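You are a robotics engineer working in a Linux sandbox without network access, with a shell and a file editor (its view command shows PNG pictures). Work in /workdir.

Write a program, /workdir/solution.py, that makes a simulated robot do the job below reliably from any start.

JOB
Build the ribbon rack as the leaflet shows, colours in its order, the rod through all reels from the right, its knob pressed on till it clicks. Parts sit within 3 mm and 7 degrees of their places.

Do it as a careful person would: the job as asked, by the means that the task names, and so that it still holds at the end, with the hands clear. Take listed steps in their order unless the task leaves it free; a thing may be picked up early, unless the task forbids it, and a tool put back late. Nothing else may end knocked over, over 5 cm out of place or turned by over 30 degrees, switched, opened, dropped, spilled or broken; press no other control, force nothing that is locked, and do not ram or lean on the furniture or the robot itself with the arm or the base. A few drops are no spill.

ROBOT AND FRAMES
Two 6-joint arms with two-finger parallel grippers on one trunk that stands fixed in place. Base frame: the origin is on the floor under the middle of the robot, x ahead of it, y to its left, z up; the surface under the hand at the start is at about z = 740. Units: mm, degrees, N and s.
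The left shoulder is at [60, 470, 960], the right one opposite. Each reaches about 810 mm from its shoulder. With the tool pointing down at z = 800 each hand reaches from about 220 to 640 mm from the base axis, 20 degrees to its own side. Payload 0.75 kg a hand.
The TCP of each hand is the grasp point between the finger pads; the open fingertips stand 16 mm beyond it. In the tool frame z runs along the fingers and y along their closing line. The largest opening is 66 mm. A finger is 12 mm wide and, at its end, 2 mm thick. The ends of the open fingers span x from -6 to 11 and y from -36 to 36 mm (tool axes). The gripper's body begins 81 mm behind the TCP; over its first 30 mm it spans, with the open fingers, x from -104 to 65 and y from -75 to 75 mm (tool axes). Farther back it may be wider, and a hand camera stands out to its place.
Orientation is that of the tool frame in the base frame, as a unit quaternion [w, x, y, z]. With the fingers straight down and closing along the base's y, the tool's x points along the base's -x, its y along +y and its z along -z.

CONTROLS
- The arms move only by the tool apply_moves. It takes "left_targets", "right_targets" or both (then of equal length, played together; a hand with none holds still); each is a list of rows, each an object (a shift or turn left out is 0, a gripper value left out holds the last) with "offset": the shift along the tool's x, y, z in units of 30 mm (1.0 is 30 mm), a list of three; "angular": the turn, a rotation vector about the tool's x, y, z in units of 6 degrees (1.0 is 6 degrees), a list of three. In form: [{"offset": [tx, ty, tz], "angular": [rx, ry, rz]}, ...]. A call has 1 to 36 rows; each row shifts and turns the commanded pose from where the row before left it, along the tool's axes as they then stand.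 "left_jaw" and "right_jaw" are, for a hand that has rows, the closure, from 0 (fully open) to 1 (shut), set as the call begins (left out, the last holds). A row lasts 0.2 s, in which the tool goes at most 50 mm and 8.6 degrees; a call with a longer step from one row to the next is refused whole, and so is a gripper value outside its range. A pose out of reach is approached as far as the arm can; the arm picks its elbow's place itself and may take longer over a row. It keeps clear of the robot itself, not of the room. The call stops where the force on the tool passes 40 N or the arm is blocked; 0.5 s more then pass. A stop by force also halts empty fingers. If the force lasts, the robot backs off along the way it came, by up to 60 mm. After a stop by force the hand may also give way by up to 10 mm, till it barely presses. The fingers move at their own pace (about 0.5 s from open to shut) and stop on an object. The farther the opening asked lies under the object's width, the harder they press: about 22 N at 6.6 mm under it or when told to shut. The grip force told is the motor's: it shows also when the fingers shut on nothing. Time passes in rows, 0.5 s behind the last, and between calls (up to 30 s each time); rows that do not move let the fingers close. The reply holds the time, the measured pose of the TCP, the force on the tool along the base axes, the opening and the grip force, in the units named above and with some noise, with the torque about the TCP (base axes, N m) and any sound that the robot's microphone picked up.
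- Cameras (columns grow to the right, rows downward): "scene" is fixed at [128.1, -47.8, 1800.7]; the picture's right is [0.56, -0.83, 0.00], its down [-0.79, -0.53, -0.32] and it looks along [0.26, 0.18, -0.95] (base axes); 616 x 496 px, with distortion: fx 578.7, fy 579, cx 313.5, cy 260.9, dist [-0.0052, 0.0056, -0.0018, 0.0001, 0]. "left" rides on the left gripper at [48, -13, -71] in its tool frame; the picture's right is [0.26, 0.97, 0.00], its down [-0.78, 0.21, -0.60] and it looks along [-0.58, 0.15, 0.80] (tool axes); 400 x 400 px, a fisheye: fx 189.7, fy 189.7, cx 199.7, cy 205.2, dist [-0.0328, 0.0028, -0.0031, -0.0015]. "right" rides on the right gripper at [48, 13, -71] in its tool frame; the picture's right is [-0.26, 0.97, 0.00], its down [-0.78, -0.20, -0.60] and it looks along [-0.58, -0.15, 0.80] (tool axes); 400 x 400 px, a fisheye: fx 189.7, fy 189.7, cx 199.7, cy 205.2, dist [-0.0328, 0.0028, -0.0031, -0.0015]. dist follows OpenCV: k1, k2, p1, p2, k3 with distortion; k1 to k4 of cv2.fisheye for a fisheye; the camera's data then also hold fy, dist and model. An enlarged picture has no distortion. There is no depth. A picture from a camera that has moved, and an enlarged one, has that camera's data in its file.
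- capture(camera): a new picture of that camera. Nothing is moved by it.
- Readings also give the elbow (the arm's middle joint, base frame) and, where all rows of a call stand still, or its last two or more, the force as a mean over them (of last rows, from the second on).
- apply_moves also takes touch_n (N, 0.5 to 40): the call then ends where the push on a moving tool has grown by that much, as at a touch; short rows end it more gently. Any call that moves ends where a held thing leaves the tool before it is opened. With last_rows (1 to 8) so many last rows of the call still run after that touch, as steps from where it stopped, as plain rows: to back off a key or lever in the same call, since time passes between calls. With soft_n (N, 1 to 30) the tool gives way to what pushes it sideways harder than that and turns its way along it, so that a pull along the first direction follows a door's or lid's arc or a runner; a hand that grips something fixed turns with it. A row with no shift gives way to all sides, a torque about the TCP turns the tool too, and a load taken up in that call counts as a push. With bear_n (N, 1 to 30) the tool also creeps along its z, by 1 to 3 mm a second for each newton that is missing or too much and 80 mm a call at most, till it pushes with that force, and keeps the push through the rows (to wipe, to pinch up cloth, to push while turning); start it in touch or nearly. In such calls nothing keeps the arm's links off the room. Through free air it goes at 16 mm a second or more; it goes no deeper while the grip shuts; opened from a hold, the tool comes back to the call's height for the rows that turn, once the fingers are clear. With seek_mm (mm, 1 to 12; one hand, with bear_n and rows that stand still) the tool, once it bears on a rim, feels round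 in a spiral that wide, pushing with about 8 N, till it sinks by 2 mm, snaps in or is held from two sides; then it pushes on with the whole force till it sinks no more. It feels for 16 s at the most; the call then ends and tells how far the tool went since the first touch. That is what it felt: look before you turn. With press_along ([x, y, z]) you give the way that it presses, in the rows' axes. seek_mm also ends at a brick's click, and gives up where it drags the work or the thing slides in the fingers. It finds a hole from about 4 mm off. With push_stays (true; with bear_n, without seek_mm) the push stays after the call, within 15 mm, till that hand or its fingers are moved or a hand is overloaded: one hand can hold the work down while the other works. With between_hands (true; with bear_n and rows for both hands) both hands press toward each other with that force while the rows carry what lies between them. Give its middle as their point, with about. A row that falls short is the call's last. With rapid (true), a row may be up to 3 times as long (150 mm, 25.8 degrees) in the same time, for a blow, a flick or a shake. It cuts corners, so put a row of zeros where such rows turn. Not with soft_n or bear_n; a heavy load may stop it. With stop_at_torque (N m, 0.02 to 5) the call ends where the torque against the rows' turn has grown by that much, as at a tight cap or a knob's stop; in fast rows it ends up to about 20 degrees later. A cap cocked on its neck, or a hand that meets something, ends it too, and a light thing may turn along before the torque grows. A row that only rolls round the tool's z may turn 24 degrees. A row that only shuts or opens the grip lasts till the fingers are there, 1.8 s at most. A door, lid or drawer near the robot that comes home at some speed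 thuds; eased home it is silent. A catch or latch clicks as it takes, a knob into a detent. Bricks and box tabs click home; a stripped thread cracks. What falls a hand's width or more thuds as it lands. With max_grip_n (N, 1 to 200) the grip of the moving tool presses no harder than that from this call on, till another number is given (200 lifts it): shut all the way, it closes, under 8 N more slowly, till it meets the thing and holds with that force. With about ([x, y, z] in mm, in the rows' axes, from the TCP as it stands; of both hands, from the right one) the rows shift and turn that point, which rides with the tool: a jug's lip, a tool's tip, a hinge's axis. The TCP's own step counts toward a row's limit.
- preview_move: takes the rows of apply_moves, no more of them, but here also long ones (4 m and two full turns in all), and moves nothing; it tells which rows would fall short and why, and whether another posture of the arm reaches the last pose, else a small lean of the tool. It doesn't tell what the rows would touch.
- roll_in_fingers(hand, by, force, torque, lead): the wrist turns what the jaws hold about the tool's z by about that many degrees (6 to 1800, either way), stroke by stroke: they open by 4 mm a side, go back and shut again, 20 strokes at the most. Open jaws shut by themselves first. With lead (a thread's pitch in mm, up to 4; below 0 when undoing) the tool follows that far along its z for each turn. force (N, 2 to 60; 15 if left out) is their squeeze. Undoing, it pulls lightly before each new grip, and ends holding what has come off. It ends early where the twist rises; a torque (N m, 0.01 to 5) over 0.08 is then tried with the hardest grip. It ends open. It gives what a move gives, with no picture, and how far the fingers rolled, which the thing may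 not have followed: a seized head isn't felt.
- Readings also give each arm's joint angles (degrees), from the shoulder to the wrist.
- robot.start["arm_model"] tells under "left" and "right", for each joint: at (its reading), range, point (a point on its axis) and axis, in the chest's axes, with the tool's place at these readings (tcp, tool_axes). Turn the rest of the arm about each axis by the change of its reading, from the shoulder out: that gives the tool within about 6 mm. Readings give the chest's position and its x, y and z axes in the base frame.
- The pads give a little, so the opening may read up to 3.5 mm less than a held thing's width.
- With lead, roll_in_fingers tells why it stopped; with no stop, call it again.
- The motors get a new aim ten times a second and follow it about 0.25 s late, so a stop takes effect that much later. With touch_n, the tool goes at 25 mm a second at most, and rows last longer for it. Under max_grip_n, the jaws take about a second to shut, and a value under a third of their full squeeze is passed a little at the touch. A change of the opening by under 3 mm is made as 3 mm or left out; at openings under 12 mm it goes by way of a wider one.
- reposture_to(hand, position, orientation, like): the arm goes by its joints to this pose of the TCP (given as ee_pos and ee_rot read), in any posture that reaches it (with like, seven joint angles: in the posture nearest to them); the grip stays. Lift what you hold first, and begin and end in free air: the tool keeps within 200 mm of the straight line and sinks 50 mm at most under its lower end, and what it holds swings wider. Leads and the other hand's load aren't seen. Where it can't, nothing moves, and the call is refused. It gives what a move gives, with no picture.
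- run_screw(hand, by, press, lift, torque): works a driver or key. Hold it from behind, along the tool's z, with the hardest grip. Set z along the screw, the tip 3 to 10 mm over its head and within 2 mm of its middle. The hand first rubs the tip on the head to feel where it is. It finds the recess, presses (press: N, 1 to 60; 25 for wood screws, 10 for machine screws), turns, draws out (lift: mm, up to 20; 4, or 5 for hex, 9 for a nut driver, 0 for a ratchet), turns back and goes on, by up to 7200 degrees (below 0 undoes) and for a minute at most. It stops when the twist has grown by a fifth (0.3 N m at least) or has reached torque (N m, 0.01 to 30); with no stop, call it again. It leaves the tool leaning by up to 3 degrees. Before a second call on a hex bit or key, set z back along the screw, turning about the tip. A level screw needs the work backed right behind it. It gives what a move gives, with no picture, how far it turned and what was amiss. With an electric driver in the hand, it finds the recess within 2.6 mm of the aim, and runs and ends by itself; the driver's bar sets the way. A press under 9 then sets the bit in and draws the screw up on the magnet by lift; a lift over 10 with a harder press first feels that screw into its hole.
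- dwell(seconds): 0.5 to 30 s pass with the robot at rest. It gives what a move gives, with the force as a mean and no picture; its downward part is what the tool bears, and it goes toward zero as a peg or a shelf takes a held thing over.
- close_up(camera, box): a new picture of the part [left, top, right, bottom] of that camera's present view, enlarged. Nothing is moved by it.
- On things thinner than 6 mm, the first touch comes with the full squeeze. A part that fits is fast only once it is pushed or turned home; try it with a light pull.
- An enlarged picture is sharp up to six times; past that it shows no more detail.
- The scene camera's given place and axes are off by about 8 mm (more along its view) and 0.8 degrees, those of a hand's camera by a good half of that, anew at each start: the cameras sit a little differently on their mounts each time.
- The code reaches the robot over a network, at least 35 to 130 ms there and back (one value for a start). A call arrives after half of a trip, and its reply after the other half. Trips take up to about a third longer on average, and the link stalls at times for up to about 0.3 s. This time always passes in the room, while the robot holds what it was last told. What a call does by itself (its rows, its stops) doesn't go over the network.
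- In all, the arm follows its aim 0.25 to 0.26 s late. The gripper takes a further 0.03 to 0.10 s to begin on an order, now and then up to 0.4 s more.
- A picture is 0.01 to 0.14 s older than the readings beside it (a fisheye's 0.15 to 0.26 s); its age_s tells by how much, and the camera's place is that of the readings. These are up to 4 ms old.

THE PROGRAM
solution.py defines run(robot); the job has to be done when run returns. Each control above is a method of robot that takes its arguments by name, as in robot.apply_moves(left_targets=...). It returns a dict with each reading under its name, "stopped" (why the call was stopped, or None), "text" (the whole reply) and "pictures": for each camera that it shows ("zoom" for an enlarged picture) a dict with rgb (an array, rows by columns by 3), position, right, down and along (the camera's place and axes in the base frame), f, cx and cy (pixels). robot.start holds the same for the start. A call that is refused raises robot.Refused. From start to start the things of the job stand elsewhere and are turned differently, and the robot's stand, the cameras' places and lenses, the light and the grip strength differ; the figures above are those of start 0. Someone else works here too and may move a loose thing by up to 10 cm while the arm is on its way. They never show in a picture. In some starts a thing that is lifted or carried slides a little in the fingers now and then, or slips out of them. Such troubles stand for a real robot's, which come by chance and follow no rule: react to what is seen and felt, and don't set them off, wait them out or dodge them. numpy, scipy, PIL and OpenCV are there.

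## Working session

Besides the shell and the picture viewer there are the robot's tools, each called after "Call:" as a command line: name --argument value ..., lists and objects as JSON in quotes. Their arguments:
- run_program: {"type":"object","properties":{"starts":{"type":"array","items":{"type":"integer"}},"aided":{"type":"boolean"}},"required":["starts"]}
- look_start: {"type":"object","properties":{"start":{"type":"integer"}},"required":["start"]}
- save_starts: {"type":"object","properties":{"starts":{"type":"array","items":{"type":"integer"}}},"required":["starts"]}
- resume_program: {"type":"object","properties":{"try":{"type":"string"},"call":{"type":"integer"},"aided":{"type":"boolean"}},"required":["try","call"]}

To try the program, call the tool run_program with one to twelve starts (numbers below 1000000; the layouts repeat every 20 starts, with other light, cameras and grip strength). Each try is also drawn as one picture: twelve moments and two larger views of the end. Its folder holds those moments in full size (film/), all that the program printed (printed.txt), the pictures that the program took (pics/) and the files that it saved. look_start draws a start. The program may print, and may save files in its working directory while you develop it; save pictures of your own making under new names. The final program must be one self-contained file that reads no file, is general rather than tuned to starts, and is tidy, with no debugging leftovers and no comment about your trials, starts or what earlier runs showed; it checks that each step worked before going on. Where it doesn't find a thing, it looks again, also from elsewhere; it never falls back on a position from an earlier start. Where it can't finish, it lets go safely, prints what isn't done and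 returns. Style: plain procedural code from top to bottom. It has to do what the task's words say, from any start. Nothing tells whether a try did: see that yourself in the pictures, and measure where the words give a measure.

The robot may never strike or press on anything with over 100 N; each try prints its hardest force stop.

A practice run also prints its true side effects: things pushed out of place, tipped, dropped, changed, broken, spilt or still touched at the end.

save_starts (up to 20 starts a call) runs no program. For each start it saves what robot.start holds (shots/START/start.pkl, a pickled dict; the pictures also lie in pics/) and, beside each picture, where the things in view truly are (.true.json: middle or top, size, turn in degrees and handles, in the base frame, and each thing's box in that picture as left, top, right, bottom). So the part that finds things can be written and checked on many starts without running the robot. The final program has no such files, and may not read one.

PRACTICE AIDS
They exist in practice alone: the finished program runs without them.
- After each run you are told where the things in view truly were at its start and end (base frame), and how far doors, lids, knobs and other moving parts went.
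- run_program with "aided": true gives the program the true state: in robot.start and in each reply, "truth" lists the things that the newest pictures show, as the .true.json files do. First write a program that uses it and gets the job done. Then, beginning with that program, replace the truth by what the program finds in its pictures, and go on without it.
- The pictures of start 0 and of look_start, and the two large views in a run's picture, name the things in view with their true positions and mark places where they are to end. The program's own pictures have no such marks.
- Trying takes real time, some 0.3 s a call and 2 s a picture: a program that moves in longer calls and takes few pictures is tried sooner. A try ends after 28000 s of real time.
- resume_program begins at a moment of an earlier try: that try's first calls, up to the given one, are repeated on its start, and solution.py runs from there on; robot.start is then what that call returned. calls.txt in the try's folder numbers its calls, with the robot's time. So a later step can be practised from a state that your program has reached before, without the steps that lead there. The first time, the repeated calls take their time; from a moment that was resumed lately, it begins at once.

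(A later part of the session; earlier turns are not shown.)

```bash
cd /workdir/dev; cat src/fit.py src/belief.py src/room.py
```

```text
# ---------------------------------------------------------------- fitting shapes to pictures

def camera_pose(picture):
    U, _, V = np.linalg.svd(np.array([picture["right"], picture["down"], picture["along"]]).T)
    return pose(picture["position"], U @ V)


def project(lens, points):
    """Pixels of points given in the camera's frame."""
    points = np.asarray(points, float)
    if lens.get("model") == "fisheye":
        r = np.hypot(points[..., 0], points[..., 1]) + 1e-9
        t = np.arctan2(r, points[..., 2])
        k = lens["dist"]
        scale = t * (1 + k[0] * t ** 2 + k[1] * t ** 4 + k[2] * t ** 6 + k[3] * t ** 8) / r
    else:
        scale = 1 / np.maximum(points[..., 2], 1e-3)
    return points[..., :2] * (scale * lens["f"])[..., None] + [lens["cx"], lens["cy"]]


def prepare(picture):
    """A picture with the slopes of its brightness and of its two colour differences."""
    view = {k: picture[k] for k in ("rgb", "f", "cx", "cy", "model", "dist") if k in picture}
    rgb = picture["rgb"].astype(np.float32)
    logs = np.log(cv2.GaussianBlur(rgb, (0, 0), 0.8) + 0.25 * np.median(rgb) + 4)
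    red, green, blue = cv2.split(logs)
    layers = cv2.merge([(red + green + blue) / 3, 1.3 * (red - green), 0.9 * ((red + green) / 2 - blue)])
    view["dx"] = cv2.Sobel(layers, cv2.CV_32F, 1, 0, scale=1 / 8)
    view["dy"] = cv2.Sobel(layers, cv2.CV_32F, 0, 1, scale=1 / 8)
    view["light"] = layers[..., 0].copy()
    view["grain"] = max(float(np.median(np.linalg.norm(view["dx"], axis=2))), 0.002)
    return view


def sample(image, pixels):
    pixels = pixels.astype(np.float32)
    return cv2.remap(image, pixels[..., 0], pixels[..., 1], cv2.INTER_LINEAR, borderMode=cv2.BORDER_REPLICATE)


def in_picture(view, pixels, margin=3):
    height, width = view["rgb"].shape[:2]
    return np.all((pixels > margin) & (pixels < np.array([width, height]) - 1 - margin), axis=-1)


def visible_edges(view, shape, T, others):
    """The edge points of a shape at T (camera frame) that show, given other (shape, pose, margin)s."""
    eye = inv(T)[:3, 3]
    points, tangents, grooves = outline(shape, eye)
    seen = apply(T, points)
    keep = (seen[:, 2] > 15) & in_picture(view, project(view, seen))
    keep[keep] = ~hidden(points[keep], eye, shape["solids"])
    for other, place, margin in others:
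        back = inv(place)
        keep[keep] = ~hidden(apply(back, seen[keep]), back[:3, 3], other["solids"], margin)
    return points[keep], tangents[keep], grooves[keep]


def linearise(view, T, points, tangents):
    """Pixels of edge points, the edges' normals there, and the pixels' change with the shape's six numbers."""
    seen = apply(T, points)
    pixels = project(view, seen)
    by_axis = np.stack([project(view, seen + 0.01 * T[:3, k]) - pixels for k in range(3)], axis=2) * 100
    along = np.einsum("nij,nj->ni", by_axis, tangents)
    normals = along[:, ::-1] * [1, -1] / (np.linalg.norm(along, axis=1, keepdims=True) + 1e-9)
    return pixels, normals, np.concatenate([by_axis, np.cross(points[:, None, :], by_axis)], axis=2)


def edge_candidates(view, pixels, normals, grooves, reach):
    """Offsets along each normal of the four strongest edges (or dark lines) nearby, and their strengths."""
    steps = np.arange(-reach - 1, reach + 1.01, 0.5)
    across = normals[:, ::-1] * [1, -1]
    at = pixels[:, None, :] + steps[None, :, None] * normals[:, None, :]
    lanes = [at + k * across[:, None, :] for k in (-1.5, 0, 1.5)]
    dx, dy = (sum(sample(view[name], lane) for lane in lanes) / 3 for name in ("dx", "dy"))
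    response = np.linalg.norm(dx * normals[:, None, :1] + dy * normals[:, None, 1:], axis=2)
    response -= np.linalg.norm(dx * across[:, None, :1] + dy * across[:, None, 1:], axis=2)
    if grooves.any():
        line, side = at[grooves], 2.0 * normals[grooves][:, None, :]
        left, middle, right = (sample(view["light"], line + k * side) for k in (-1, 0, 1))
        response[grooves] = ((left + right) / 2 - middle - 0.25 * np.abs(left - right)) / 2
    before, here, after = response[:, :-2], response[:, 1:-1], response[:, 2:]
    peaks = np.where((here > before) & (here >= after), here, 0)
    offsets = steps[1:-1] + 0.25 * (before - after) / np.minimum(before - 2 * here + after, -1e-9)
    best = np.argsort(-peaks, axis=1)[:, :4]
    excess = np.maximum(np.take_along_axis(peaks, best, 1) - 1.2 * view["grain"], 0)
    return np.clip(np.take_along_axis(offsets, best, 1), -reach - 2, reach + 2), excess / (excess + 0.02)


def edge_maps(view, blur):
    """For eight directions, how near each pixel is to an edge with that normal."""
    if ("maps", blur) not in view:
        maps = []
        for a in np.arange(8) * np.pi / 8:
            c, s = np.float32(np.cos(a)), np.float32(np.sin(a))
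            response = np.linalg.norm(view["dx"] * c + view["dy"] * s, axis=2)
            response -= np.linalg.norm(view["dy"] * c - view["dx"] * s, axis=2) + 1.5 * view["grain"]
            response = np.maximum(response, 0)
            response = cv2.dilate(response / (response + np.float32(0.025)), np.ones((blur | 1, blur | 1), np.uint8))
            maps.append(cv2.GaussianBlur(response, (0, 0), blur / 2))
        view["maps", blur] = np.array(maps)
    return view["maps", blur]


def search_pose(sights, spread):
    """The few changes of pose within the spread (a covariance) that lay most edge points on edges."""
    rng = np.random.default_rng(0)
    root = np.linalg.cholesky(spread)
    picked = []
    for view, pixels, normals, change in sights:
        some = rng.permutation(len(pixels))[:250]
        bins = np.round(np.arctan2(normals[some, 1], normals[some, 0]) * 8 / np.pi).astype(int) % 8
        picked.append((view, pixels[some], bins, change[some] @ root))
    moves = np.vstack([change.reshape(-1, 6) for _, _, _, change in picked])
    power, ways = np.linalg.eigh(2 * moves.T @ moves / len(moves))
    sizes = np.sqrt(np.maximum(power, 1e-9))
    if sizes.max() < 1.5:
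        return [np.zeros(6)]
    tries = 1.25 * rng.standard_normal((3000, 6)) * np.minimum(1, sizes / 4) @ ways.T
    for blur in (7, 5, 3, 3):
        score = np.zeros(len(tries))
        for view, pixels, bins, change in picked:
            maps = edge_maps(view, blur)
            at = np.rint(pixels[:, :, None] + change @ tries.T).astype(int)
            score += maps[bins[:, None], np.clip(at[:, 1], 0, maps.shape[1] - 1),
                          np.clip(at[:, 0], 0, maps.shape[2] - 1)].sum(axis=0)
        score = score / (len(moves) / 2) - 0.002 * np.sum(tries ** 2, axis=1)
        ranked, kept = tries[np.argsort(-score)[:400]], []
        while len(ranked) and len(kept) < 12:
            kept.append(ranked[0])
            ranked = ranked[np.linalg.norm((ranked - ranked[0]) @ ways * sizes, axis=1) > 1.5 * blur]
        jitter = rng.standard_normal((len(kept), 120, 6)) * np.minimum(0.6, 0.45 * blur / sizes) @ ways.T
        tries = np.vstack([kept, (np.array(kept)[:, None, :] + jitter).reshape(-1, 6)])
    return [root @ k for k in kept[:3]]


def refine_pose(views, shape, T0, spread, others, start):
    """Pulls a shape onto the edges in the pictures. The pose is T0 @ small(change), in the camera's frame."""
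    change, stiffness = start.copy(), np.linalg.inv(spread)
    for reach, widths in ((6, (3.0, 2.2, 1.6, 1.2)), (3, (1.2, 0.9, 0.7, 0.6, 0.6))):
        T = T0 @ small(change)
        rows, offsets, strengths = [], [], []
        for view in views:
            points, tangents, grooves = visible_edges(view, shape, T, others)
            if len(points):
                pixels, normals, by_pose = linearise(view, T, points, tangents)
                found = edge_candidates(view, pixels, normals, grooves, reach)
                rows.append(np.einsum("ni,nij->nj", normals, by_pose))
                offsets.append(found[0])
                strengths.append(found[1])
        if sum(len(r) for r in rows) < 12:
            return None
        rows, offsets, strengths = np.vstack(rows), np.vstack(offsets), np.vstack(strengths)
        step = np.zeros(6)
        for width in widths:
            misses = offsets - (rows @ step)[:, None]
            shares = strengths * np.exp(-0.5 * (misses / width) ** 2)
            total = shares.sum(axis=1)
            weights = total / (total + 0.15) / (EDGE_NOISE ** 2 * max(1, len(rows) / 150))
            targets = (shares * offsets).sum(axis=1) / (total + 1e-12)
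            info = rows.T @ (rows * weights[:, None])
            step = np.linalg.solve(info + stiffness, rows.T @ (weights * targets) - stiffness @ change)
        change = six(small(change) @ small(step))
    match = (strengths * np.exp(-0.5 * (offsets - (rows @ step)[:, None]) ** 2)).max(axis=1)
    return {"pose": T0 @ small(change), "change": change, "info": info, "count": len(rows),
            "match": float(match.mean()), "odd": float(change @ stiffness @ change)}


def fit_shape(views, shape, T0, spread, others=()):
    """Best pose of a shape near T0 (camera frame) in pictures taken from one place, or None."""
    sights = []
    for view in views:
        points, tangents, _ = visible_edges(view, shape, T0, others)
        if len(points):
            sights.append((view,) + linearise(view, T0, points, tangents))
    if sum(len(s[1]) for s in sights) < 12:
        return None
    fits = [refine_pose(views, shape, T0, spread, others, start) for start in search_pose(sights, spread)]
    return max((f for f in fits if f), key=lambda f: f["match"] - 0.002 * f["odd"], default=None)


EDGE_NOISE = 1.0


# ---------------------------------------------------------------- what is known, and how well
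# One Kalman filter holds the poses of the things, of the cameras on their mounts, and the errors of
# the joints' readings. Each entry has six numbers and hangs on a parent (None: the room).

def spread_of(mm, degrees):
    return np.diag(np.concatenate([np.ones(3) * mm, np.ones(3) * np.radians(degrees)]) ** 2)


def seen_from(T):
    """Turns six numbers of a small move in an outer frame into those in the frame T."""
    R, p = T[:3, :3], T[:3, 3]
    return np.block([[R.T, R.T @ np.cross(p, np.eye(3))], [np.zeros((3, 3)), R.T]])


def upright_spread(T, across, up, tip, spin):
    """Spread of a pose T, given across and along the room's vertical (mm and degrees)."""
    A = seen_from(pose(R=T[:3, :3]))
    return A @ spread_of([across, across, up], [tip, tip, spin]) @ A.T


def believe(w, name, value, spread, parent=None):
    if name not in w["rows"]:
        w["rows"][name] = np.arange(6) + len(w["cov"])
        w["cov"] = np.pad(w["cov"], (0, 6))
    rows = w["rows"][name]
    w["cov"][rows, :] = w["cov"][:, rows] = 0
    w["value"][name], w["parent"][name] = value, parent
    loosen(w, name, spread)


def loosen(w, name, spread):
    w["cov"][np.ix_(w["rows"][name], w["rows"][name])] += spread


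def nudged(value, change):
    return value + change if value.ndim == 1 else value @ small(change)


def where(w, name):
    """The pose in the room of a thing, a camera or a hand's tool."""
    if name is None:
        return np.eye(4)
    if name in SIDE:
        return chain(name, w["joints"][name] + w["value"][name + " joints"])[0] @ w["value"][name]
    return where(w, w["parent"][name]) @ w["value"][name]


def between(w, a, b):
    return inv(where(w, a)) @ where(w, b)


def lineage(w, name):
    if name is None:
        return []
    return [name, name + " joints"] if name in SIDE else [name] + lineage(w, w["parent"][name])


def sensitivity(w, a, b):
    """How the pose of b, seen from a, changes with the filter's numbers."""
    back = between(w, b, a)
    J = np.zeros((6, len(w["cov"])))
    for name in set(lineage(w, a)) ^ set(lineage(w, b)):
        value = w["value"][name]
        for row, step in zip(w["rows"][name], np.eye(6) * 1e-4):
            w["value"][name] = nudged(value, step)
            J[:, row] = six(back @ between(w, a, b)) / 1e-4
        w["value"][name] = value
    return J


def doubt(w, a, b):
    J = sensitivity(w, a, b)
    return J @ w["cov"] @ J.T


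def absorb(w, J, spread, fit):
    """Takes a fitted pose into the filter."""
    gain = w["cov"] @ J.T @ np.linalg.inv(spread)
    change = gain @ fit["change"]
    w["cov"] -= gain @ (spread - np.linalg.inv(np.linalg.inv(spread) + fit["info"])) @ gain.T
    w["cov"] = (w["cov"] + w["cov"].T) / 2
    for name, rows in w["rows"].items():
        w["value"][name] = nudged(w["value"][name], change[rows])


def hang(w, name, parent, value, spread):
    believe(w, name, value, spread, parent)
    if name not in w["things"]:
        w["things"].append(name)


ARM_SLACK = spread_of(1.0, 0.3)
FIT_ERROR = spread_of(0.15, 0.1)


def take_reading(w, hand, T):
    """Notes a tool's pose as read. The arm's remaining error is forgotten as the arm moves on."""
    moved = six(inv(w["read"].get(hand, T)) @ T)
    w["read"][hand], w["joints"][hand] = T, joints_for(hand, T)[0]
    kept = np.exp(-np.linalg.norm(moved[:3]) / 200 - np.linalg.norm(moved[3:]) / 0.8)
    rows = w["rows"][hand]
    w["cov"][rows, :] *= kept
    w["cov"][:, rows] *= kept
    w["value"][hand] = small(kept * six(w["value"][hand]))
    loosen(w, hand, (1 - kept ** 2) * ARM_SLACK)


def take_reply(w, reply):
    w["reply"] = reply
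    for hand in SIDE:
        take_reading(w, hand, pose(reply[hand + "_ee_pos"], from_quat(reply[hand + "_ee_rot"])))


def new_world(robot):
    start = robot.start
    w = {"robot": robot, "rows": {}, "value": {}, "parent": {}, "cov": np.zeros((0, 0)), "things": [],
         "read": {}, "joints": {}, "aim": {}, "mount": {}, "lens": start["pictures"], "calibrated": [], "done": []}
    believe(w, "scene camera", camera_pose(start["pictures"]["scene"]), spread_of([4, 4, 8], 0.5))
    for hand in SIDE:
        believe(w, hand, np.eye(4), ARM_SLACK)
        believe(w, hand + " joints", np.zeros(6), np.diag(np.radians([0.7, 0.7, 0.8, 2.5, 2.2, 4.5]) ** 2))
    take_reply(w, start)
    for hand in SIDE:
        w["mount"][hand] = inv(w["read"][hand]) @ camera_pose(start["pictures"][hand])
        believe(w, hand + " camera", w["mount"][hand], spread_of([3.5, 3.5, 5], 0.4), hand)
    return w


# ---------------------------------------------------------------- looking

def opening(w, hand):
    return w["reply"][hand + "_grip_width"]


def corners_of(w, name):
    return apply(where(w, name), shape_of(name)["corners"])


def snap(w, camera, points, margin=0.06):
    """An enlarged picture that covers the points, as far as the camera sees them."""
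    lens = w["lens"][camera]
    seen = apply(inv(where(w, camera + " camera")), points)
    slopes = np.clip(seen[:, :2] / np.maximum(seen[:, 2:], 10), -1.1, 1.1)
    height, width = lens["rgb"].shape[:2]
    half = (slopes.max(axis=0) - slopes.min(axis=0)) / 2 + margin
    half = max(half[0] / width, half[1] / height, 0.09 / lens["f"]) * np.array([width, height])
    middle = (slopes.max(axis=0) + slopes.min(axis=0)) / 2
    window = np.clip(middle + half * np.array([[-1, -1], [1, -1], [1, 1], [-1, 1]]), -1.15, 1.15)
    a, b, c, d = project(lens, np.column_stack([window, np.ones(4)]))
    left, top = np.clip([max(a[0], d[0]), max(a[1], b[1])], 0, [width - 30, height - 30])
    right, bottom = np.clip([min(b[0], c[0]), min(c[1], d[1])], [left + 24, top + 24], [width, height])
    reply = w["robot"].close_up(camera=camera, box=[int(left), int(top), int(right), int(bottom)])
    picture = reply["pictures"]["zoom"]
    if camera in SIDE:
        w["mount"][camera] = w["mount"][camera] @ small(0.1 * six(inv(w["read"][camera] @ w["mount"][camera]) @ camera_pose(picture)))
        take_reading(w, camera, camera_pose(picture) @ inv(w["mount"][camera]))
    return prepare(picture)


def screens(w, camera, but):
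    """All that may stand between a camera and a thing."""
    back = inv(where(w, camera + " camera"))
    found = [(shape_of(name), back @ where(w, name), 0.4) for name in w["things"] if name != but]
    return found + [(finger_shape(opening(w, hand)), back @ where(w, hand), 0.8) for hand in SIDE if hand != but]


def match(w, camera, views, name, extra=0.0):
    """Fits a thing, or a hand's fingers, to pictures just taken; extra widens the search."""
    J = sensitivity(w, camera + " camera", name)
    spread = J @ w["cov"] @ J.T + FIT_ERROR + extra
    shape = finger_shape(opening(w, name)) if name in SIDE else shape_of(name)
    fit = fit_shape(views, shape, between(w, camera + " camera", name), spread, screens(w, camera, name))
    return fit and dict(fit, J=J, spread=spread)


def observe(w, camera, views, name, least=0.35):
    """Updates the filter from what pictures just taken show of a thing. Tells whether it was there."""
    fit = match(w, camera, views, name)
    if fit is None or fit["match"] < least:
        return False
    absorb(w, fit["J"], fit["spread"], fit)
    return True


# ---------------------------------------------------------------- keeping clear of things

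def hull_of(corners, step=3.5):
    """A convex body: its planes, points along its edges, and the middle and half size of its box."""
    hull = ConvexHull(corners)
    skin = [corners[hull.vertices]]
    for face, others in enumerate(hull.neighbors):
        for other in others:
            if other > face and hull.equations[face, :3] @ hull.equations[other, :3] < 0.9999:
                a, b = corners[np.intersect1d(hull.simplices[face], hull.simplices[other])]
                skin.append(np.linspace(a, b, int(np.linalg.norm(b - a) / step) + 2)[1:-1])
    centre = (corners.min(axis=0) + corners.max(axis=0)) / 2
    return {"planes": np.unique(hull.equations.round(5), axis=0), "skin": np.vstack(skin), "centre": centre,
            "half": corners.max(axis=0) - centre}


BODIES = {kind: hull_of(shape["corners"]) for kind, shape in SHAPES.items()}
BODIES["base"] = hull_of(box_corners((-100, 100), (-58, 58), (0, BASE_TOP)))
FINGERS = [hull_of(corners) for corners in np.split(finger_shape(0)["corners"], 4)]
WRIST = [hull_of(box_corners(*sides)) for sides in (
    ((-28, 28), (-76, 76), (-108, -76)), ((28, 66), (-27, 27), (-92, -61)),
    ((-106, -28), (-25, 25), (-142, -81)), ((-38, 38), (-38, 38), (-225, -108)))]
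ROBOT = [(hull_of(box_corners((0, 182), (-620, 620), (780, 836)), 10), np.eye(4))] + [
    (hull_of(np.vstack([ring(x, 0, 0, 85, 8) for x in (-20, 130)]), 10), shift(*at) @ turn(EY, 90)) for at in SHOULDER.values()]


def body_of(name):
    return BODIES[name.split()[0]]


def gripper(T, width):
    """The bodies of a gripper, each with its pose."""
    return [(b, T @ shift(y=np.sign(b["centre"][1]) * width / 2)) for b in FINGERS] + [(b, T) for b in WRIST]


def held(w, hand):
    return next((name for name in w["things"] if w["parent"][name] == hand), None)


def load_of(w, hand, T, width=None):
    """The bodies that move with a hand."""
    name = held(w, hand)
    bodies = gripper(T, opening(w, hand) if width is None else width)
    return bodies + [(body_of(name), T @ w["value"][name])] if name else bodies


def standing(w, but=()):
    """The bodies of the robot's platform and of the things that no hand holds."""
    return ROBOT + [(body_of(name), where(w, name)) for name in w["things"] if name not in but and w["parent"][name] not in SIDE]


def other_hand(hand):
    return "right" if hand == "left" else "left"


def in_the_way(w, hand, but=()):
    other = other_hand(hand)
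    return standing(w, but) + load_of(w, other, where(w, other))


def gap(movers, others, enough=30.0):
    """About the least distance between two sets of bodies; below 0 where they overlap."""
    if not others:
        return enough
    centres = np.array([apply(T, body["centre"]) for body, T in others])
    halves = np.array([np.abs(T[:3, :3]) @ body["half"] for body, T in others])
    for a, A in movers:
        apart = (np.abs(centres - apply(A, a["centre"])) - halves - np.abs(A[:3, :3]) @ a["half"]).max(axis=1)
        for k in np.flatnonzero(apart < enough):
            b, B = others[k]
            T = inv(B) @ A
            depths = apply(T, a["skin"]) @ b["planes"][:, :3].T + b["planes"][:, 3]
            if depths.min(axis=0).max() < enough:
                back = apply(inv(T), b["skin"]) @ a["planes"][:, :3].T + a["planes"][:, 3]
                enough = min(enough, depths.max(axis=1).min(), back.max(axis=1).min())
    return enough


def over_table(movers):
    return min((body["skin"] @ T[2, :3]).min() + T[2, 3] for body, T in movers) - TABLE
```

```bash
cd /workdir/dev; cat src/move.py src/grip.py
```

```text
# ---------------------------------------------------------------- moving
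# The joints sag under their load and stick until the command leads them by their friction, so
# each command carries that lead.

class Trouble(Exception):
    """A step did not go as planned."""


def lead_of(hand, q):
    """The lead (radians) that each joint needs against its load, and against its friction."""
    T, points, axes = chain(hand, q)
    weights = [(2, (points[1] + points[2]) / 2, 7.8), (4, (points[2] + points[3]) / 2, 7.8),
               (6, points[3] + 80 * T[:3, 2], 6.9)]
    load = sum(np.sum(np.cross(at - points, -EZ * newtons) * axes, axis=1) * (np.arange(6) < last)
               for last, at, newtons in weights) / 1000
    sag = -load * [0, 0.162, 0.14, 0.8, 0.45, 0]
    friction = np.array([0.06, 0.1, 0.1, 0.16, 0.16, 0.16]) + np.abs(load) * [0, 0.095, 0.11, 0, 0, 0]
    return np.radians(sag), np.radians(friction)


def reading_for(w, hand, T):
    """The joint readings at which the tool truly has the pose T."""
    return joints_for(hand, T @ inv(w["value"][hand]))[0] - w["value"][hand + " joints"]


def room_at(hand, T):
    """How many mm of reach are left at a tool pose; below 0 where it is out of reach."""
    q, left = joints_for(hand, T)
    inside = np.degrees(np.minimum(q - JOINT_RANGE[:, 0], JOINT_RANGE[:, 1] - q)) - [6, 4, 8, 8, 6, 12]
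    return min(left - 3, 3 * inside[[0, 1, 3, 4, 5]].min(), 3 * (np.degrees(q[4]) - 15), 3 * (168 - np.degrees(q[2])))


def rows_through(w, hand, aims):
    rows = []
    for T in aims:
        d = six(inv(w["aim"][hand]) @ T)
        n = int(max(np.linalg.norm(d[:3]) / 48, np.degrees(np.linalg.norm(d[3:])) / 8.3)) + 1
        start = w["aim"][hand]
        for k in range(1, n + 1):
            step = six(inv(w["aim"][hand]) @ start @ small(d * k / n))
            rows.append({"offset": (step[:3] / 30).tolist(), "angular": (np.degrees(step[3:]) / 6).tolist()})
            w["aim"][hand] = w["aim"][hand] @ small(step)
    return rows


def anchor(w, hand):
    """Commands the pose that the hand has, so that the commanded pose is known again."""
    q = w["joints"][hand] + lead_of(hand, w["joints"][hand])[0]
    T = chain(hand, q)[0]
    take_reply(w, w["robot"].reposture_to(hand=hand, position=T[:3, 3].tolist(), orientation=to_quat(T[:3, :3]),
                                          like=w["reply"][hand + "_joint angles"]))
    w["aim"][hand] = T


def command(w, joints, **options):
    """Plays lists of commanded joint angles, one list for each hand that moves."""
    rows = {hand: rows_through(w, hand, [chain(hand, q)[0] for q in qs]) for hand, qs in joints.items()}
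    count = max(len(r) for r in rows.values())
    for first in range(0, count, 36):
        targets = {hand + "_targets": (r + [{"offset": [0, 0, 0]}] * count)[first:min(first + 36, count)]
                   for hand, r in rows.items()}
        take_reply(w, w["robot"].apply_moves(**targets, **options))
        why = w["reply"]["stopped"]
        if why:
            for hand in joints:
                anchor(w, hand)
            raise Trouble(why)


def commanded(w, hand):
    return joints_for(hand, w["aim"][hand])[0]


def led(w, hand, path):
    """Commands that take the joints along a path of readings."""
    last, result = w["joints"][hand], []
    sag, friction = lead_of(hand, last)
    strain = np.clip((commanded(w, hand) - last - sag) / friction, -1, 1)
    for q in path:
        sag, friction = lead_of(hand, q)
        strain = np.clip(strain + (q - last) / np.radians(0.06), -1, 1)
        result.append(q + sag + strain * friction)
        last = q
    return result


def glide(hand, start, goal, stride):
    """Tool poses from one to another. In a wide swing the wrist goes straight and its joints turn evenly."""
    qa, qb = joints_for(hand, start)[0], joints_for(hand, goal)[0]
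    twist = rotvec(start[:3, :3].T @ goal[:3, :3])
    swing = max(np.abs(qb - qa)[3:].max(), np.linalg.norm(twist))
    n = int(max(np.linalg.norm(goal[:3, 3] - start[:3, 3]) / stride, np.degrees(swing) / 7.5)) + 1
    poses = []
    for s in np.arange(1, n + 1) / n:
        T = pose(start[:3, 3] + s * (goal[:3, 3] - start[:3, 3]), start[:3, :3] @ rot(s * twist))
        if swing > 0.8:
            T[:3, :3] = chain(hand, qa + s * (qb - qa))[0][:3, :3]
            T[:2, 3] += HAND * (T[:2, 2] - start[:2, 2] - s * (goal[:2, 2] - start[:2, 2]))
        poses.append(T)
    return poses


def track(hand, start, goals, stride):
    """Tool poses, one a row, through the goals, with a pause at each."""
    poses = []
    for goal in goals:
        poses += glide(hand, poses[-1] if poses else start, goal, stride) + [goal]
    return poses


def jaw_option(hand, width):
    return {} if width is None else {hand + "_jaw": float(np.clip(1 - width / 66, 0, 1))}


def follow(w, hand, poses, width=None):
    if min(room_at(hand, T) for T in poses) < min(-2, room_at(hand, where(w, hand))):
        raise Trouble("a place is out of the %s hand's reach" % hand)
    command(w, {hand: led(w, hand, [reading_for(w, hand, T) for T in poses])}, **jaw_option(hand, width))


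def move(w, hand, goals, speed=60.0, width=None):
    follow(w, hand, track(hand, where(w, hand), goals, 0.2 * speed), width)


def set_jaw(w, hand, width):
    command(w, {hand: [commanded(w, hand)] * 4}, **jaw_option(hand, width))


def raised(T, mm):
    return shift(z=mm) @ T


def drawn_in(hand, T):
    """The pose, moved level towards the shoulder as far as its reach asks for."""
    inward = unit((SHOULDER[hand] - T[:3, 3] + HAND * T[:3, 2]) * [1, 1, 0])
    while -150 < joints_for(hand, T)[1] < 8:
        T = pose(2 * inward) @ T
    return T


def lifted(hand, T, mm):
    """The pose raised by so many mm, or by as many as the arm allows."""
    poses = (drawn_in(hand, raised(T, z)) for z in np.linspace(mm, 0, 12))
    return next((U for U in poses if room_at(hand, U) > 0), T)


def travel(w, hand, goal, width=None, margin=16.0):
    """Goes to a pose in free air, no higher than the things on the way ask for."""
    start, others = where(w, hand), in_the_way(w, hand)
    wide = max(opening(w, hand), width or 0)

    def free(T):
        bodies = load_of(w, hand, T, wide)
        return min(gap(bodies, others, margin), over_table(bodies))

    limits, best = (free(start) - 1.5, free(goal) - 1.5), (-np.inf, None)
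    for rise in (0, 12, 25, 40, 55, 70, 90, 115, 145):
        level = max(start[2, 3], goal[2, 3]) + rise
        vias = [lifted(hand, T, level - T[2, 3]) for T in (start, goal)]
        poses = track(hand, start, [T for T, end in zip(vias, (start, goal)) if T[2, 3] > end[2, 3] + 1] + [goal], 30)
        worst = min(room_at(hand, T) for T in poses) - min(0, room_at(hand, start))
        for a, b in zip([start] + poses, poses):
            for T in glide(hand, a, b, 10):
                need = min(limit + 0.5 * np.linalg.norm(T[:2, 3] - end[:2, 3]) for limit, end in zip(limits, (start, goal)))
                worst = min(worst, free(T) - min(need, margin - 1))
            if worst < best[0]:
                break
        if worst > best[0]:
            best = (worst, poses)
        if worst >= 0:
            break
    if best[0] < -8:
        raise Trouble("the %s hand has no free way" % hand)
    follow(w, hand, best[1], width)


def miss(w, hand, goal, point):
    """How far a point of the tool is from where it is at the goal (mm), and the turn left (radians)."""
    here = where(w, hand)
    return apply(goal, point) - apply(here, point), rotvec(goal[:3, :3] @ here[:3, :3].T)


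def settle(w, hand, goal, frame, limits, point=PINCH, degrees=1.2, tries=8):
    """Works a point of the tool to within limits (mm along a frame's axes) of its goal, in small steps
    of as few joints as will do. The wrist, which moves in jumps, is left alone while it can be."""
    scale = frame[:3, :3].T / np.array(limits, float)[:, None]
    for left in range(tries, -1, -1):
        off, twist = miss(w, hand, goal, point)
        turned = np.degrees(np.linalg.norm(twist)) > degrees
        if np.abs(scale @ off).max() < 1 and not turned:
            return True
        if not left:
            return False
        q = w["joints"][hand]
        T, points, axes = chain(hand, q)
        levers = np.cross(axes, apply(T, point) - points)
        step = np.zeros(6)
        if turned:
            step = reading_for(w, hand, goal) - q
            step[np.abs(step) < np.radians([0.04, 0.1, 0.1, 0.25, 0.25, 0.25])] = 0
        else:
            for group in ([0], [2], [0, 2], [1], [0, 1], [1, 2], [0, 1, 2]):
                A = scale @ levers[group].T
                amounts = np.linalg.solve(A.T @ A + 2e3 * np.eye(len(group)), A.T @ scale @ off)
                if np.abs(scale @ off - A @ amounts).max() < 0.7 or len(group) == 3:
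                    step[group] = amounts
                    break
        sag, friction = lead_of(hand, q)
        aim, way = commanded(w, hand), np.sign(step)
        strain = np.maximum(way * (aim - q - sag), 0.7 * friction)
        command(w, {hand: [np.where(way != 0, q + sag + way * strain + 0.75 * step, aim)] * 2})


# ---------------------------------------------------------------- gripping

THICKNESS = {"base": 42.0, "end": 9.0, "divider": 4.0, "reel": 55.0, "rod": 24.0, "knob": 24.0, "bar": 12.0}
GRIP_SLIP = spread_of([0.8, 0.2, 0.8], [0.6, 2.5, 0.6])


def kind_of(name):
    return name.split()[0]


def tool_turn(yaw, tilt):
    """The tool pointing down and then tipped towards yaw; the camera is on the side it is tipped away from."""
    return turn(EZ, yaw) @ turn(EY, 180 - tilt)


def grip_at(point, yaw, tilt):
    return shift(*point) @ tool_turn(yaw, tilt) @ shift(*-PINCH)


def look(w, hand, points, names, margin=0.08):
    """Takes a picture of some points and tells which of the things named it shows."""
    view = snap(w, hand, points, margin)
    return [observe(w, hand, [view], name) for name in names]


def park(w, hand):
    travel(w, hand, shift(215, 530 * SIDE[hand], 1060) @ tool_turn(20 * SIDE[hand], 0))


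def viewpoints(w, hand, point, distance=125, also=()):
    """Free tool poses from which a hand's camera sees a point, the plainest postures first."""
    others = in_the_way(w, hand) + list(also)
    poses = [shift(*point) @ tool_turn(yaw, tilt) @ shift(-15, 0, -distance)
             for yaw in range(-180, 180, 20) for tilt in (-20, 0, 20, 40)]
    poses = [T for T in poses if min(room_at(hand, T), room_at(hand, raised(T, 30))) > 8 and gap(load_of(w, hand, T, 66), others) >= 30]
    return sorted(poses, key=lambda T: np.abs(joints_for(hand, T)[0] - [0, 0, 0, 0, 1.2, 0])[3:].sum())


def watch(w, hand, point, direction, also=()):
    """Takes a hand's camera to where it sees a point most nearly along a direction."""
    poses = [T for distance in (135, 170) for T in viewpoints(w, hand, point, distance, also)]
    if not poses:
        raise Trouble("the %s hand has no place to look from" % hand)
    travel(w, hand, max(poses, key=lambda T: unit(point - apply(T, w["mount"][hand][:3, 3])) @ unit(direction)), 66)


def calibrate(w, hand, name):
    """Learns a hand's errors from its own fingers and from a thing seen in several postures."""
    if not look(w, hand, apply(where(w, hand), box_corners((0, 10), (-36, 36), (-15, 16))), [hand])[0]:
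        raise Trouble("the %s camera does not show the fingers" % hand)
    poses, used = viewpoints(w, hand, where(w, name)[:3, 3] + 15 * EZ), []
    for _ in range(4):
        wrists = [joints_for(hand, T)[0][3:] * [1.5, 2, 0.7] for T in poses]
        k = int(np.argmax([min((np.linalg.norm(q - u) for u in used), default=0) for q in wrists]))
        travel(w, hand, poses[k], 66, margin=30)
        used.append(wrists[k])
        if not look(w, hand, corners_of(w, name), [name], 0.12)[0]:
            raise Lost(name)


class Lost(Trouble):
    """A thing is not where it was thought to be."""


def firm(w, hand, name):
    thick = THICKNESS[kind_of(name)]
    return max(1.0, thick - 6) < opening(w, hand) < thick + 4


def slip_of(w, name):
    """How a thing may shift between the fingers, in the thing's own frame."""
    A = seen_from(shift(*-PINCH) @ w["value"][name])
    return A @ GRIP_SLIP @ A.T


def see_held(w, camera, view, name):
    """Finds how a thing now sits in the fingers."""
    for size in (0.5, 8):
        loosen(w, name, size * slip_of(w, name))
        if observe(w, camera, [view], name):
            return True
    return False


def check_grip(w, hand):
    name = held(w, hand)
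    if not firm(w, hand, name):
        hang(w, name, None, where(w, name), spread_of(40, 45))
        raise Lost(name)


def grasp(w, hand, name, grip, clear, limits=(1.5, 1.5, 1.5), hover=45):
    """Closes a hand on a thing. The grip is the tool's pose in the thing's frame."""
    width = min(66, THICKNESS[kind_of(name)] + 2 * clear)
    names = [w["parent"][name], name] if w["parent"][name] else [name]
    for height in (hover, 0):
        goal = raised(where(w, name) @ grip, height)
        if height:
            travel(w, hand, goal, width)
        else:
            move(w, hand, [raised(goal, hover - 12), goal])
        if not look(w, hand, corners_of(w, name), names, 0.2)[-1]:
            move(w, hand, [raised(where(w, hand), hover - height)])
            raise Lost(name)
    settle(w, hand, where(w, name) @ grip, where(w, hand), limits)
    set_jaw(w, hand, 0)
    if not firm(w, hand, name):
        set_jaw(w, hand, width)
        move(w, hand, [raised(where(w, hand), hover)])
        raise Lost(name)
    hang(w, name, hand, between(w, hand, name), spread_of(0.5, 0.5))


def release(w, hand, clear, parent=None):
    name = held(w, hand)
    hang(w, name, parent, between(w, parent, name), spread_of(1.5, 1.5))
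    set_jaw(w, hand, min(66, THICKNESS[kind_of(name)] + 2 * clear))


def jostle(w, name, mm=1.0, degrees=0.6):
    """Allows for a thing having slid on the table."""
    loosen(w, name, upright_spread(where(w, name), mm, 0.02, 0.01, degrees))


def carrying(w, hand, T):
    """The tool pose at which the thing in a hand has the pose T."""
    return T @ inv(w["value"][held(w, hand)])


def best_grip(w, hand, name, grips, goals, clear):
    """Of the grips, and of the poses that the thing may be given, the pair that leaves most room.
    Both come in order of preference."""
    width = min(66, THICKNESS[kind_of(name)] + 2 * clear)
    others = standing(w, (name,))

    def ease(T):
        room = min(room_at(hand, T), room_at(hand, raised(T, 45)))
        if room < 0:
            return room - 100
        bodies = gripper(T, width)
        return min(room / 2, 8) + 3 * min(gap(bodies, others, 5), over_table(bodies) + 2)

    best = (-np.inf, None, None)
    for i, grip in enumerate(grips):
        taking = ease(where(w, name) @ grip) - 0.05 * i
        for k, goal in enumerate(goals):
            if taking - 0.05 * k > best[0]:
                score = min(taking, ease(goal @ grip) - 0.05 * i) - 0.05 * k
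                best = max(best, (score, grip, goal), key=lambda option: option[0])
    return best
```

```bash
cd /workdir/dev; cat src/site.py src/truth.py src/debug.py src/x6.py
```

```text
# ---------------------------------------------------------------- a place to build in

RACK_WORK = {
    "left": [grip_at((80, 0, 120), 90, 33), grip_at((-80, 0, 120), 90, 33), grip_at((-110, ROD_Y, 80), 180, -50)] + [
        shift(x, ROD_Y, 122) @ turn(EX, 15) @ grip_at((0, 0, 0), 0, tilt) for x, tilt in ((62, 15), (0, 10), (-62, 0))],
    "right": [grip_at((95, ROD_Y, 80), 180, 25), grip_at((300, ROD_Y, 80), 180, 25), grip_at((0, NOTCH_Y, 120), 180, 20)]}


def flat_pose(x, y, yaw, z=0.0):
    return shift(x, y, TABLE + z) @ turn(EZ, yaw)


def on_table(w, points):
    """How far points lie inside the patch of table that the things covered at first."""
    return -(points[..., :2] @ w["patch"][:, :2].T + w["patch"][:, 2]).max(axis=-1)


def choose_site(w):
    """A pose for the base where both hands can work on it, clear of the small parts if that can be had."""
    now = where(w, "base")
    grid = np.array([(now[0, 3], now[1, 3], yaw_of(now))] + [
        (x, y, yaw) for x in range(290, 500, 10) for y in range(-140, 150, 10) for yaw in range(-135, -65, 5)])
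    c, s = np.cos(np.radians(grid[:, 2:])), np.sin(np.radians(grid[:, 2:]))

    def placed(points):
        points = np.asarray(points, float)
        return np.stack([grid[:, :1] + c * points[:, 0] - s * points[:, 1],
                         grid[:, 1:2] + s * points[:, 0] + c * points[:, 1], TABLE + points[:, 2] + 0 * c], axis=2)

    def distance(name, xs, ys):
        points = apply(where(w, name), body_of(name)["skin"][::3])
        dx, dy = points[:, 0] - grid[:, :1], points[:, 1] - grid[:, 1:2]
        x, y = c * dx + s * dy, c * dy - s * dx
        return np.maximum(np.maximum(xs[0] - x, x - xs[1]), np.maximum(ys[0] - y, y - ys[1])).min(axis=1)

    room = np.min([ARM_REACH - np.linalg.norm(placed([apply(T, -HAND * EZ) for T in poses]) - SHOULDER[hand], axis=2).max(axis=1)
                   for hand, poses in RACK_WORK.items()], axis=0)
    free = np.min([distance(name, (-100, 100), (-58, 58)) for name in ("stand", "cradle", "rest", "rod")], axis=0)
    loose = {name: distance(name, (-100, 100), (-58, 58)) < 20 for name in ("knob", "bar")}
    inside = on_table(w, placed(level_frame((-85, 85), (-43, 43), 0))).min(axis=1)
    score = np.minimum(free, 30) - 5 * np.maximum(14 - free, 0) - 10 * loose["knob"] - 14 * loose["bar"]
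    score += 2 * np.minimum(inside, 0) - 0.01 * np.linalg.norm(grid[:, :2] - now[:2, 3], axis=1)
    score[0] += 10 + 10 * loose["knob"][0] + 14 * loose["bar"][0]
    worth, best = lambda room: np.minimum(room, 28) - 3 * np.maximum(12 - room, 0), (-np.inf, None)
    for k in np.argsort(-score - worth(room)):
        if score[k] + worth(room[k]) < best[0]:
            break
        left = min(room_at(hand, flat_pose(*grid[k]) @ T) for hand, poses in RACK_WORK.items() for T in poses)
        if left > 0 and score[k] + worth(left) > best[0]:
            best = (score[k] + worth(left), k)
    if best[1] is None:
        raise Trouble("there is no place for the base")
    return flat_pose(*grid[best[1]]) if best[1] else None


def remaining(T, site):
    return np.linalg.norm(T[:2, 3] - site[:2, 3]) + abs(wrap(yaw_of(T) - yaw_of(site)))


def base_way(w, hand, grip, site, others):
    """The poses through which a grip slides the base as near to its site as it can."""
    now = where(w, "base")
    start, end = np.array([*now[:2, 3], yaw_of(now)]), np.array([*site[:2, 3], yaw_of(site)])
    end[2] = start[2] + wrap(end[2] - start[2])
    spins = (0, -360 * np.sign(end[2] - start[2])) if abs(end[2] - start[2]) > 120 else (0,)
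    asides = sorted(((dx, dy) for dx in (0, -30, 30, -60, 60) for dy in (0, -35, 35, -70, -105)), key=np.linalg.norm)
    ways = [[end]] + [[(*end[:2] + aside, start[2]), (*end[:2] + aside, end[2] + spin), end + (0, 0, spin)]
                      for aside in asides for spin in spins]
    near, best = min(12, gap([(BODIES["base"], now)], others) - 1), [now]
    for way in ways:
        stops, poses = np.array([start] + way), []
        for a, b in zip(stops, stops[1:]):
            n = int(max(np.linalg.norm(b[:2] - a[:2]) / 10, abs(b[2] - a[2]) / 5)) + 1
            poses += [flat_pose(*(a + (b - a) * k / n)) for k in range(1, n + 1)]
        for k, T in enumerate(poses):
            if room_at(hand, T @ grip) < 4 or gap([(BODIES["base"], T)] + gripper(T @ grip, 42), others, 13) < near:
                break
            if remaining(T, site) < remaining(best[-1], site):
                best = poses[:k + 1]
        if remaining(best[-1], site) < 1:
            break
    return best


def plan_base_move(w, site, but=()):
    """How far from the site the base is left, the hand, its grip across a pair of ribs, and the way."""
    now, others, plans = where(w, "base"), standing(w, ("base",) + but), []
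    for x in (0, 31, -31, 62, -62):
        for tilt in (10, 20, 0, -10, 30, -20, 38, -30):
            for hand in SIDE:
                for yaw in (0, 180):
                    height = BASE_TOP + 5.2 * abs(np.sin(np.radians(tilt)))
                    grip = shift(x, ROD_Y, height) @ tool_turn(yaw, tilt) @ shift(-PINCH[0], 0, -16)
                    if min(room_at(hand, raised(now @ grip, z)) for z in (0, 45)) > 8 and gap(gripper(now @ grip, 58), others) > 10:
                        poses = base_way(w, hand, grip, site, others)
                        plans.append((remaining(poses[-1], site), hand, grip, poses))
                        if plans[-1][0] < 1:
                            return plans[-1]
        if len(plans) > 5:
            break
    return min(plans, key=lambda plan: plan[0], default=(np.inf, None, None, None))


def slide_base(w, hand, grip, poses):
    """The base is too heavy to be carried far out, so the hand only takes some of its weight."""
    grasp(w, hand, "base", raised(grip, -0.5), 8, (3, 2, 1))
    grip = inv(w["value"]["base"])
    follow(w, hand, [raised(T, 8) @ grip for T in [where(w, "base")] + poses + poses[-1:]])
    check_grip(w, hand)
    move(w, hand, [poses[-1] @ grip], 30)
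    release(w, hand, 8)
    T = where(w, "base")
    T = flat_pose(*T[:2, 3], yaw_of(T))
    hang(w, "base", None, T, upright_spread(T, 4, 0.3, 0.1, 3))
    move(w, hand, [lifted(hand, where(w, hand), 70)], 100, 66)
    if not look(w, hand, corners_of(w, "base"), ["base"], 0.12)[0]:
        raise Lost("base")


def ready(w, hand):
    """Gets the other hand out of the way. Tells whether this hand's errors were learnt before; if not, learns them."""
    other = other_hand(hand)
    if where(w, other)[1, 3] * SIDE[other] < 450 and not held(w, other):
        park(w, other)
    if hand in w["calibrated"]:
        return True
    calibrate(w, hand, next(name for name in ("base", "stand", "rest") if len(viewpoints(w, hand, where(w, name)[:3, 3])) > 5))
    w["calibrated"].append(hand)
    return False


SMALL_GRIPS = {"knob": [turn(EY, -90) @ grip_at((0, 0, 1), yaw, tilt) for tilt in (15, 30) for yaw in range(-180, 180, 30)],
               "bar": [grip_at((0, 0, 2.5), yaw, tilt) for tilt in (10, 20, 0, 30, -10) for yaw in (0, 180)]}


def set_aside(w, name, swept):
    """Puts the knob or the bar down on a free spot where it is handy later on."""
    now, later = where(w, name), "left" if name == "knob" else "right"
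    others = standing(w, (name,)) + swept
    spots = []
    for x in range(230, 540, 20):
        for y in range(-340, 440, 20):
            for spin in (0,) if name == "knob" else (0, 30, -30, 60, -60, 90):
                T = shift(x - now[0, 3], y - now[1, 3]) @ pose(now[:3, 3]) @ turn(EZ, spin) @ pose(R=now[:3, :3])
                reach = ARM_REACH - np.linalg.norm(T[:3, 3] + HAND * EZ - SHOULDER[later])
                if on_table(w, T[:3, 3]) > 10 and 20 < reach < 330:
                    spots.append((gap([(body_of(name), T)], others, 55) - 0.04 * np.linalg.norm(T[:3, 3] - now[:3, 3]), len(spots), T))
    for _, _, T in sorted(spots, reverse=True)[:30]:
        for hand in (later, other_hand(later)):
            score, grip, _ = best_grip(w, hand, name, SMALL_GRIPS[name], [T], 10)
            if score > 15:
                ready(w, hand)
                grasp(w, hand, name, grip, 10)
                move(w, hand, [raised(where(w, hand), 30)])
                travel(w, hand, raised(carrying(w, hand, T), 25))
                check_grip(w, hand)
                move(w, hand, [raised(carrying(w, hand, T), -1.5)], 30)
                release(w, hand, 10)
                hang(w, name, None, T, upright_spread(T, 3, 0.3, 0.1, 2))
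                move(w, hand, [raised(where(w, hand), 45)])
                if not look(w, hand, corners_of(w, name), [name], 0.15)[0]:
                    raise Lost(name)
                return
    raise Trouble("there is no free spot for the " + name)


def lay_base(w):
    """Brings the base to where both hands reach it, with its front towards the robot."""
    for _ in range(10):
        site = choose_site(w)
        if site is None:
            return
        far = remaining(where(w, "base"), site)
        left, hand, grip, poses = plan_base_move(w, site)
        if left > max(far / 3, 10):
            left, hand, grip, poses = plan_base_move(w, site, ("knob", "bar"))
        if left > far - 5:
            raise Trouble("no hand can bring the base within reach")
        swept = [(BODIES["base"], T) for T in poses[::3] + [poses[-1], site]]
        in_way = [name for name in ("knob", "bar") if gap([(body_of(name), where(w, name))], swept) < 10]
        if in_way:
            set_aside(w, in_way[0], swept)
        elif ready(w, hand):
            slide_base(w, hand, grip, poses)
    raise Trouble("the base did not get to its place")


# ======== DEV ONLY: start from the truth
def init_truth(w,things,rest=None):
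    tr={}
    for t in things: tr.setdefault(t['name'],[]).append(t)
    def put(name,T): hang(w,name,None,T,upright_spread(T,2,.2,.1,1))
    t=tr['ribbon rack base'][0]; put('base',flat_pose(*t['centre'][:2],t['yaw']))
    ends=sorted(tr['rack end'],key=lambda t:-t['centre'][1])
    S=flat_pose(*np.mean([t['centre'][:2] for t in ends],0),ends[0]['yaw']); put('stand',S)
    for n,x in zip(['end 0','divider 3','divider 2','divider 1','divider 0','end 1'],range(-100,101,40)):
        hang(w,n,'stand',shift(x,0,6),spread_of([.3,.7,.1],[.1,.4,.3]))
    R={c:np.array(tr[c+' satin reel'][0]['centre'],float) for c in BAY_X}
    order=sorted(R,key=lambda c:-R[c][1]); d=R[order[-1]]-R[order[0]]
    put('cradle',flat_pose(*R[order[2]][:2],np.degrees(np.arctan2(d[1],d[0]))))
    for k,c in enumerate(order): hang(w,'reel '+c,'cradle',shift(54*k-108,0,38),spread_of([1,.4,.3],[.01,.5,1]))
    t=tr['rod knob'][0]; put('knob',shift(*t['centre'])@turn(EY,90))
    t=tr['reel rod'][0]; T=shift(*t['centre'])@turn(EZ,t['yaw']-90)@shift(83); put('rod',T)
    put('rest',T@shift(-70,-30,-20))
    t=tr['guide bar'][0]; put('bar',shift(*t['centre'])@turn(EZ,t['yaw']))
    w['patch']=ConvexHull(np.vstack([corners_of(w,n)[:,:2] for n in w['things']])).equations


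# ======== DEV ONLY
import pickle, time as _time
from PIL import Image as _Image
np.set_printoptions(precision=2,suppress=True,linewidth=200)
_LOG=open('log.txt','w'); _N=[0]; _CALLS=[]; _SHOT={}
def dbg(*a):
    print('[%d]'%_N[0],*a,file=_LOG,flush=True)
class _Wrap:
    def __init__(s,r): s._r=r; s.start=r.start; s.Refused=r.Refused
    def __getattr__(s,n):
        def f(**k):
            try: r=getattr(s._r,n)(**k)
            except s.Refused as e:
                dbg('REFUSED',n,e); _CALLS.append((n,k,str(e))); raise
            _N[0]+=1
            _CALLS.append((n,k,{a:({c:{x:y for x,y in p.items() if x!='rgb'} for c,p in b.items()} if a=='pictures' else b) for a,b in r.items()}))
            if r.get('stopped'): dbg('STOPPED',r['stopped'])
            extra=[l for l in r['text'].split('\n') if 'click' in l or not l.startswith(('time','left','right','chest','stopped')) and 'of its own' not in l and l!='taken']
            if extra: dbg('TEXT',extra)
            return r
        return f
def _draw(w,camera,view,name,fit):
    key=id(view)
    if key not in _SHOT:
        _SHOT.clear() if len(_SHOT)>6 else None
        _SHOT[key]=(view,'ov_%04d_%s_%d.jpg'%(_N[0],camera[0],len(_SHOT)),cv2.resize(view['rgb'],None,fx=1.5,fy=1.5,interpolation=cv2.INTER_CUBIC),[])
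    _,fn,im,names=_SHOT[key]
    shape=finger_shape(opening(w,name)) if name in SIDE else shape_of(name)
    col=[(0,255,0),(0,255,255),(255,255,0),(255,0,255)][len(names)%4]; names.append(name)
    pts=visible_edges(view,shape,fit['pose'],screens(w,camera,name))[0]
    for u in project(view,apply(fit['pose'],pts)) if len(pts) else []:
        cv2.circle(im,(int(((u[0]+.5)*1.5-.5)*16),int(((u[1]+.5)*1.5-.5)*16)),11,col,-1,cv2.LINE_AA,4)
    cv2.putText(im,'%d %s %.2f'%(_N[0],name,fit['match']),(4,14*len(names)),0,.45,col,1,cv2.LINE_AA)
    _Image.fromarray(im).save(fn,quality=88)
_match=match
def match(w,camera,views,name,*a,**k):
    t=_time.time()
    fit=_match(w,camera,views,name,*a,**k)
    if fit is None: dbg('  match',camera,name,None)
    else:
        dbg('  match',camera,name,'n',fit['count'],'m %.2f odd %.1f'%(fit['match'],fit['odd']),'chg',fit['change']*[1,1,1,57.3,57.3,57.3],'sd',np.sqrt(np.diag(np.linalg.inv(np.linalg.inv(fit['spread'])+fit['info'])))*[1,1,1,57.3,57.3,57.3],'%.1fs'%(_time.time()-t))
        for v in views: _draw(w,camera,v,name,fit)
    return fit
_settle=settle
def settle(w,hand,goal,frame,limits,point=PINCH,*a,**k):
    n=_N[0]; o0=miss(w,hand,goal,point); R=frame[:3,:3].T
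    ok=_settle(w,hand,goal,frame,limits,point,*a,**k); o=miss(w,hand,goal,point)
    dbg('  settle',hand,ok,_N[0]-n,'from',R@o0[0],R@np.degrees(o0[1]),'to',R@o[0],R@np.degrees(o[1]))
    return ok
_travel=travel
def travel(w,hand,goal,*a,**k):
    t=_time.time(); _travel(w,hand,goal,*a,**k); o=miss(w,hand,goal,PINCH)
    dbg('  travel',hand,'at',where(w,hand)[:3,3].round(1),'miss',o[0],np.degrees(o[1]),'room %.0f'%room_at(hand,goal),'w',opening(w,hand),'%.1fs'%(_time.time()-t))
_set_jaw=set_jaw
def set_jaw(w,hand,width):
    _set_jaw(w,hand,width); dbg('  jaw',hand,width,opening(w,hand),w['reply'][hand+'_grip_force'])
_DEG=np.array([1,1,1,57.3,57.3,57.3])
_see_work=see_work
def see_work(w,hand,*a,**k):
    _see_work(w,hand,*a,**k); n=held(w,hand); dbg('  WORK',n,six(inv(SEAT[n])@between(w,'base',n))*_DEG)
_check_seat=check_seat
def check_seat(w,hand,name,*a,**k):
    r=_check_seat(w,hand,name,*a,**k); dbg('  SEAT',name,six(r)*_DEG); return r
_move=move
def move(w,hand,goals,*a,**k):
    _move(w,hand,goals,*a,**k); o=miss(w,hand,goals[-1],PINCH)
    dbg('  move',hand,'at',where(w,hand)[:3,3].round(1),'miss',o[0],np.degrees(o[1]),'F',w['reply'][hand+'_force'],'w',opening(w,hand))
_squeeze=squeeze
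def squeeze(w,pushes,bias):
    r=_squeeze(w,pushes,bias); dbg('  press %.0f'%np.linalg.norm(pushes['left'][1]),r,'knob',(between(w,'base','knob')-SEAT['knob'])[:3,3],'rod',(between(w,'base','rod')-SEAT['rod'])[:3,3],w['reply']['left_mean force'],w['reply']['right_mean force']); return r
_centre_rod=centre_rod
def centre_rod(w):
    _centre_rod(w); dbg('  CENTRED',{n:round(float((between(w,'base',n)-SEAT[n])[0,3]),1) for n in list(SEAT)[:13]})
def save_world(w):
    pickle.dump({k:v for k,v in w.items() if k not in ('robot','reply')},open('w_%d.pkl'%_N[0],'wb'))
def load_world(robot):
    """resume: /workdir/dev/resume.txt lists run folders; the one whose saved time fits is taken"""
    import glob
    best=None
    for line in open('/workdir/dev/resume.txt').read().split('\n'):
        if line.strip():
            run,n=line.split(); w=pickle.load(open('/workdir/runs/%s/w_%s.pkl'%(run,n),'rb'))
            d=sum(np.linalg.norm(w['read'][h][:3,3]-robot.start[h+'_ee_pos']) for h in SIDE)
            if best is None or d<best[0]: best=(d,w,int(n),run)
    d,w,n,run=best; _N[0]=n; w['robot']=robot; take_reply(w,robot.start); dbg('RESUMED',run,n,d)
    return w
_run=run
def run(robot):
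    r=_Wrap(robot)
    try: _run(r)
    finally: pickle.dump(dict(start=robot.start,calls=_CALLS),open('calls.pkl','wb'))


def run(robot):
    w = new_world(robot)
    init_truth(w, robot.start['truth'])
    for hand in SIDE:
        anchor(w, hand)
    try:
        lay_base(w)
        dbg('BASE', where(w,'base')[:3,3], yaw_of(where(w,'base')))
        for name in ("end 1", "end 0", "divider 0", "divider 1", "divider 2", "divider 3"):
            dbg('STEP', name); save_world(w)
            seat_plate(w, name)
        for c in BAY_X:
            dbg('STEP', c); save_world(w)
            seat_reel(w, "reel " + c)
        for name, step in (("rod", thread_rod), ("knob", press_knob), ("centre", lambda w,n: centre_rod(w)), ("bar", lay_bar)):
            dbg('STEP', name); save_world(w)
            step(w, name)
        park(w, 'left'); park(w, 'right')
        print('all done')
    except Trouble as e:
        dbg('TROUBLE', repr(e)); print('TROUBLE', repr(e), _N[0])
```

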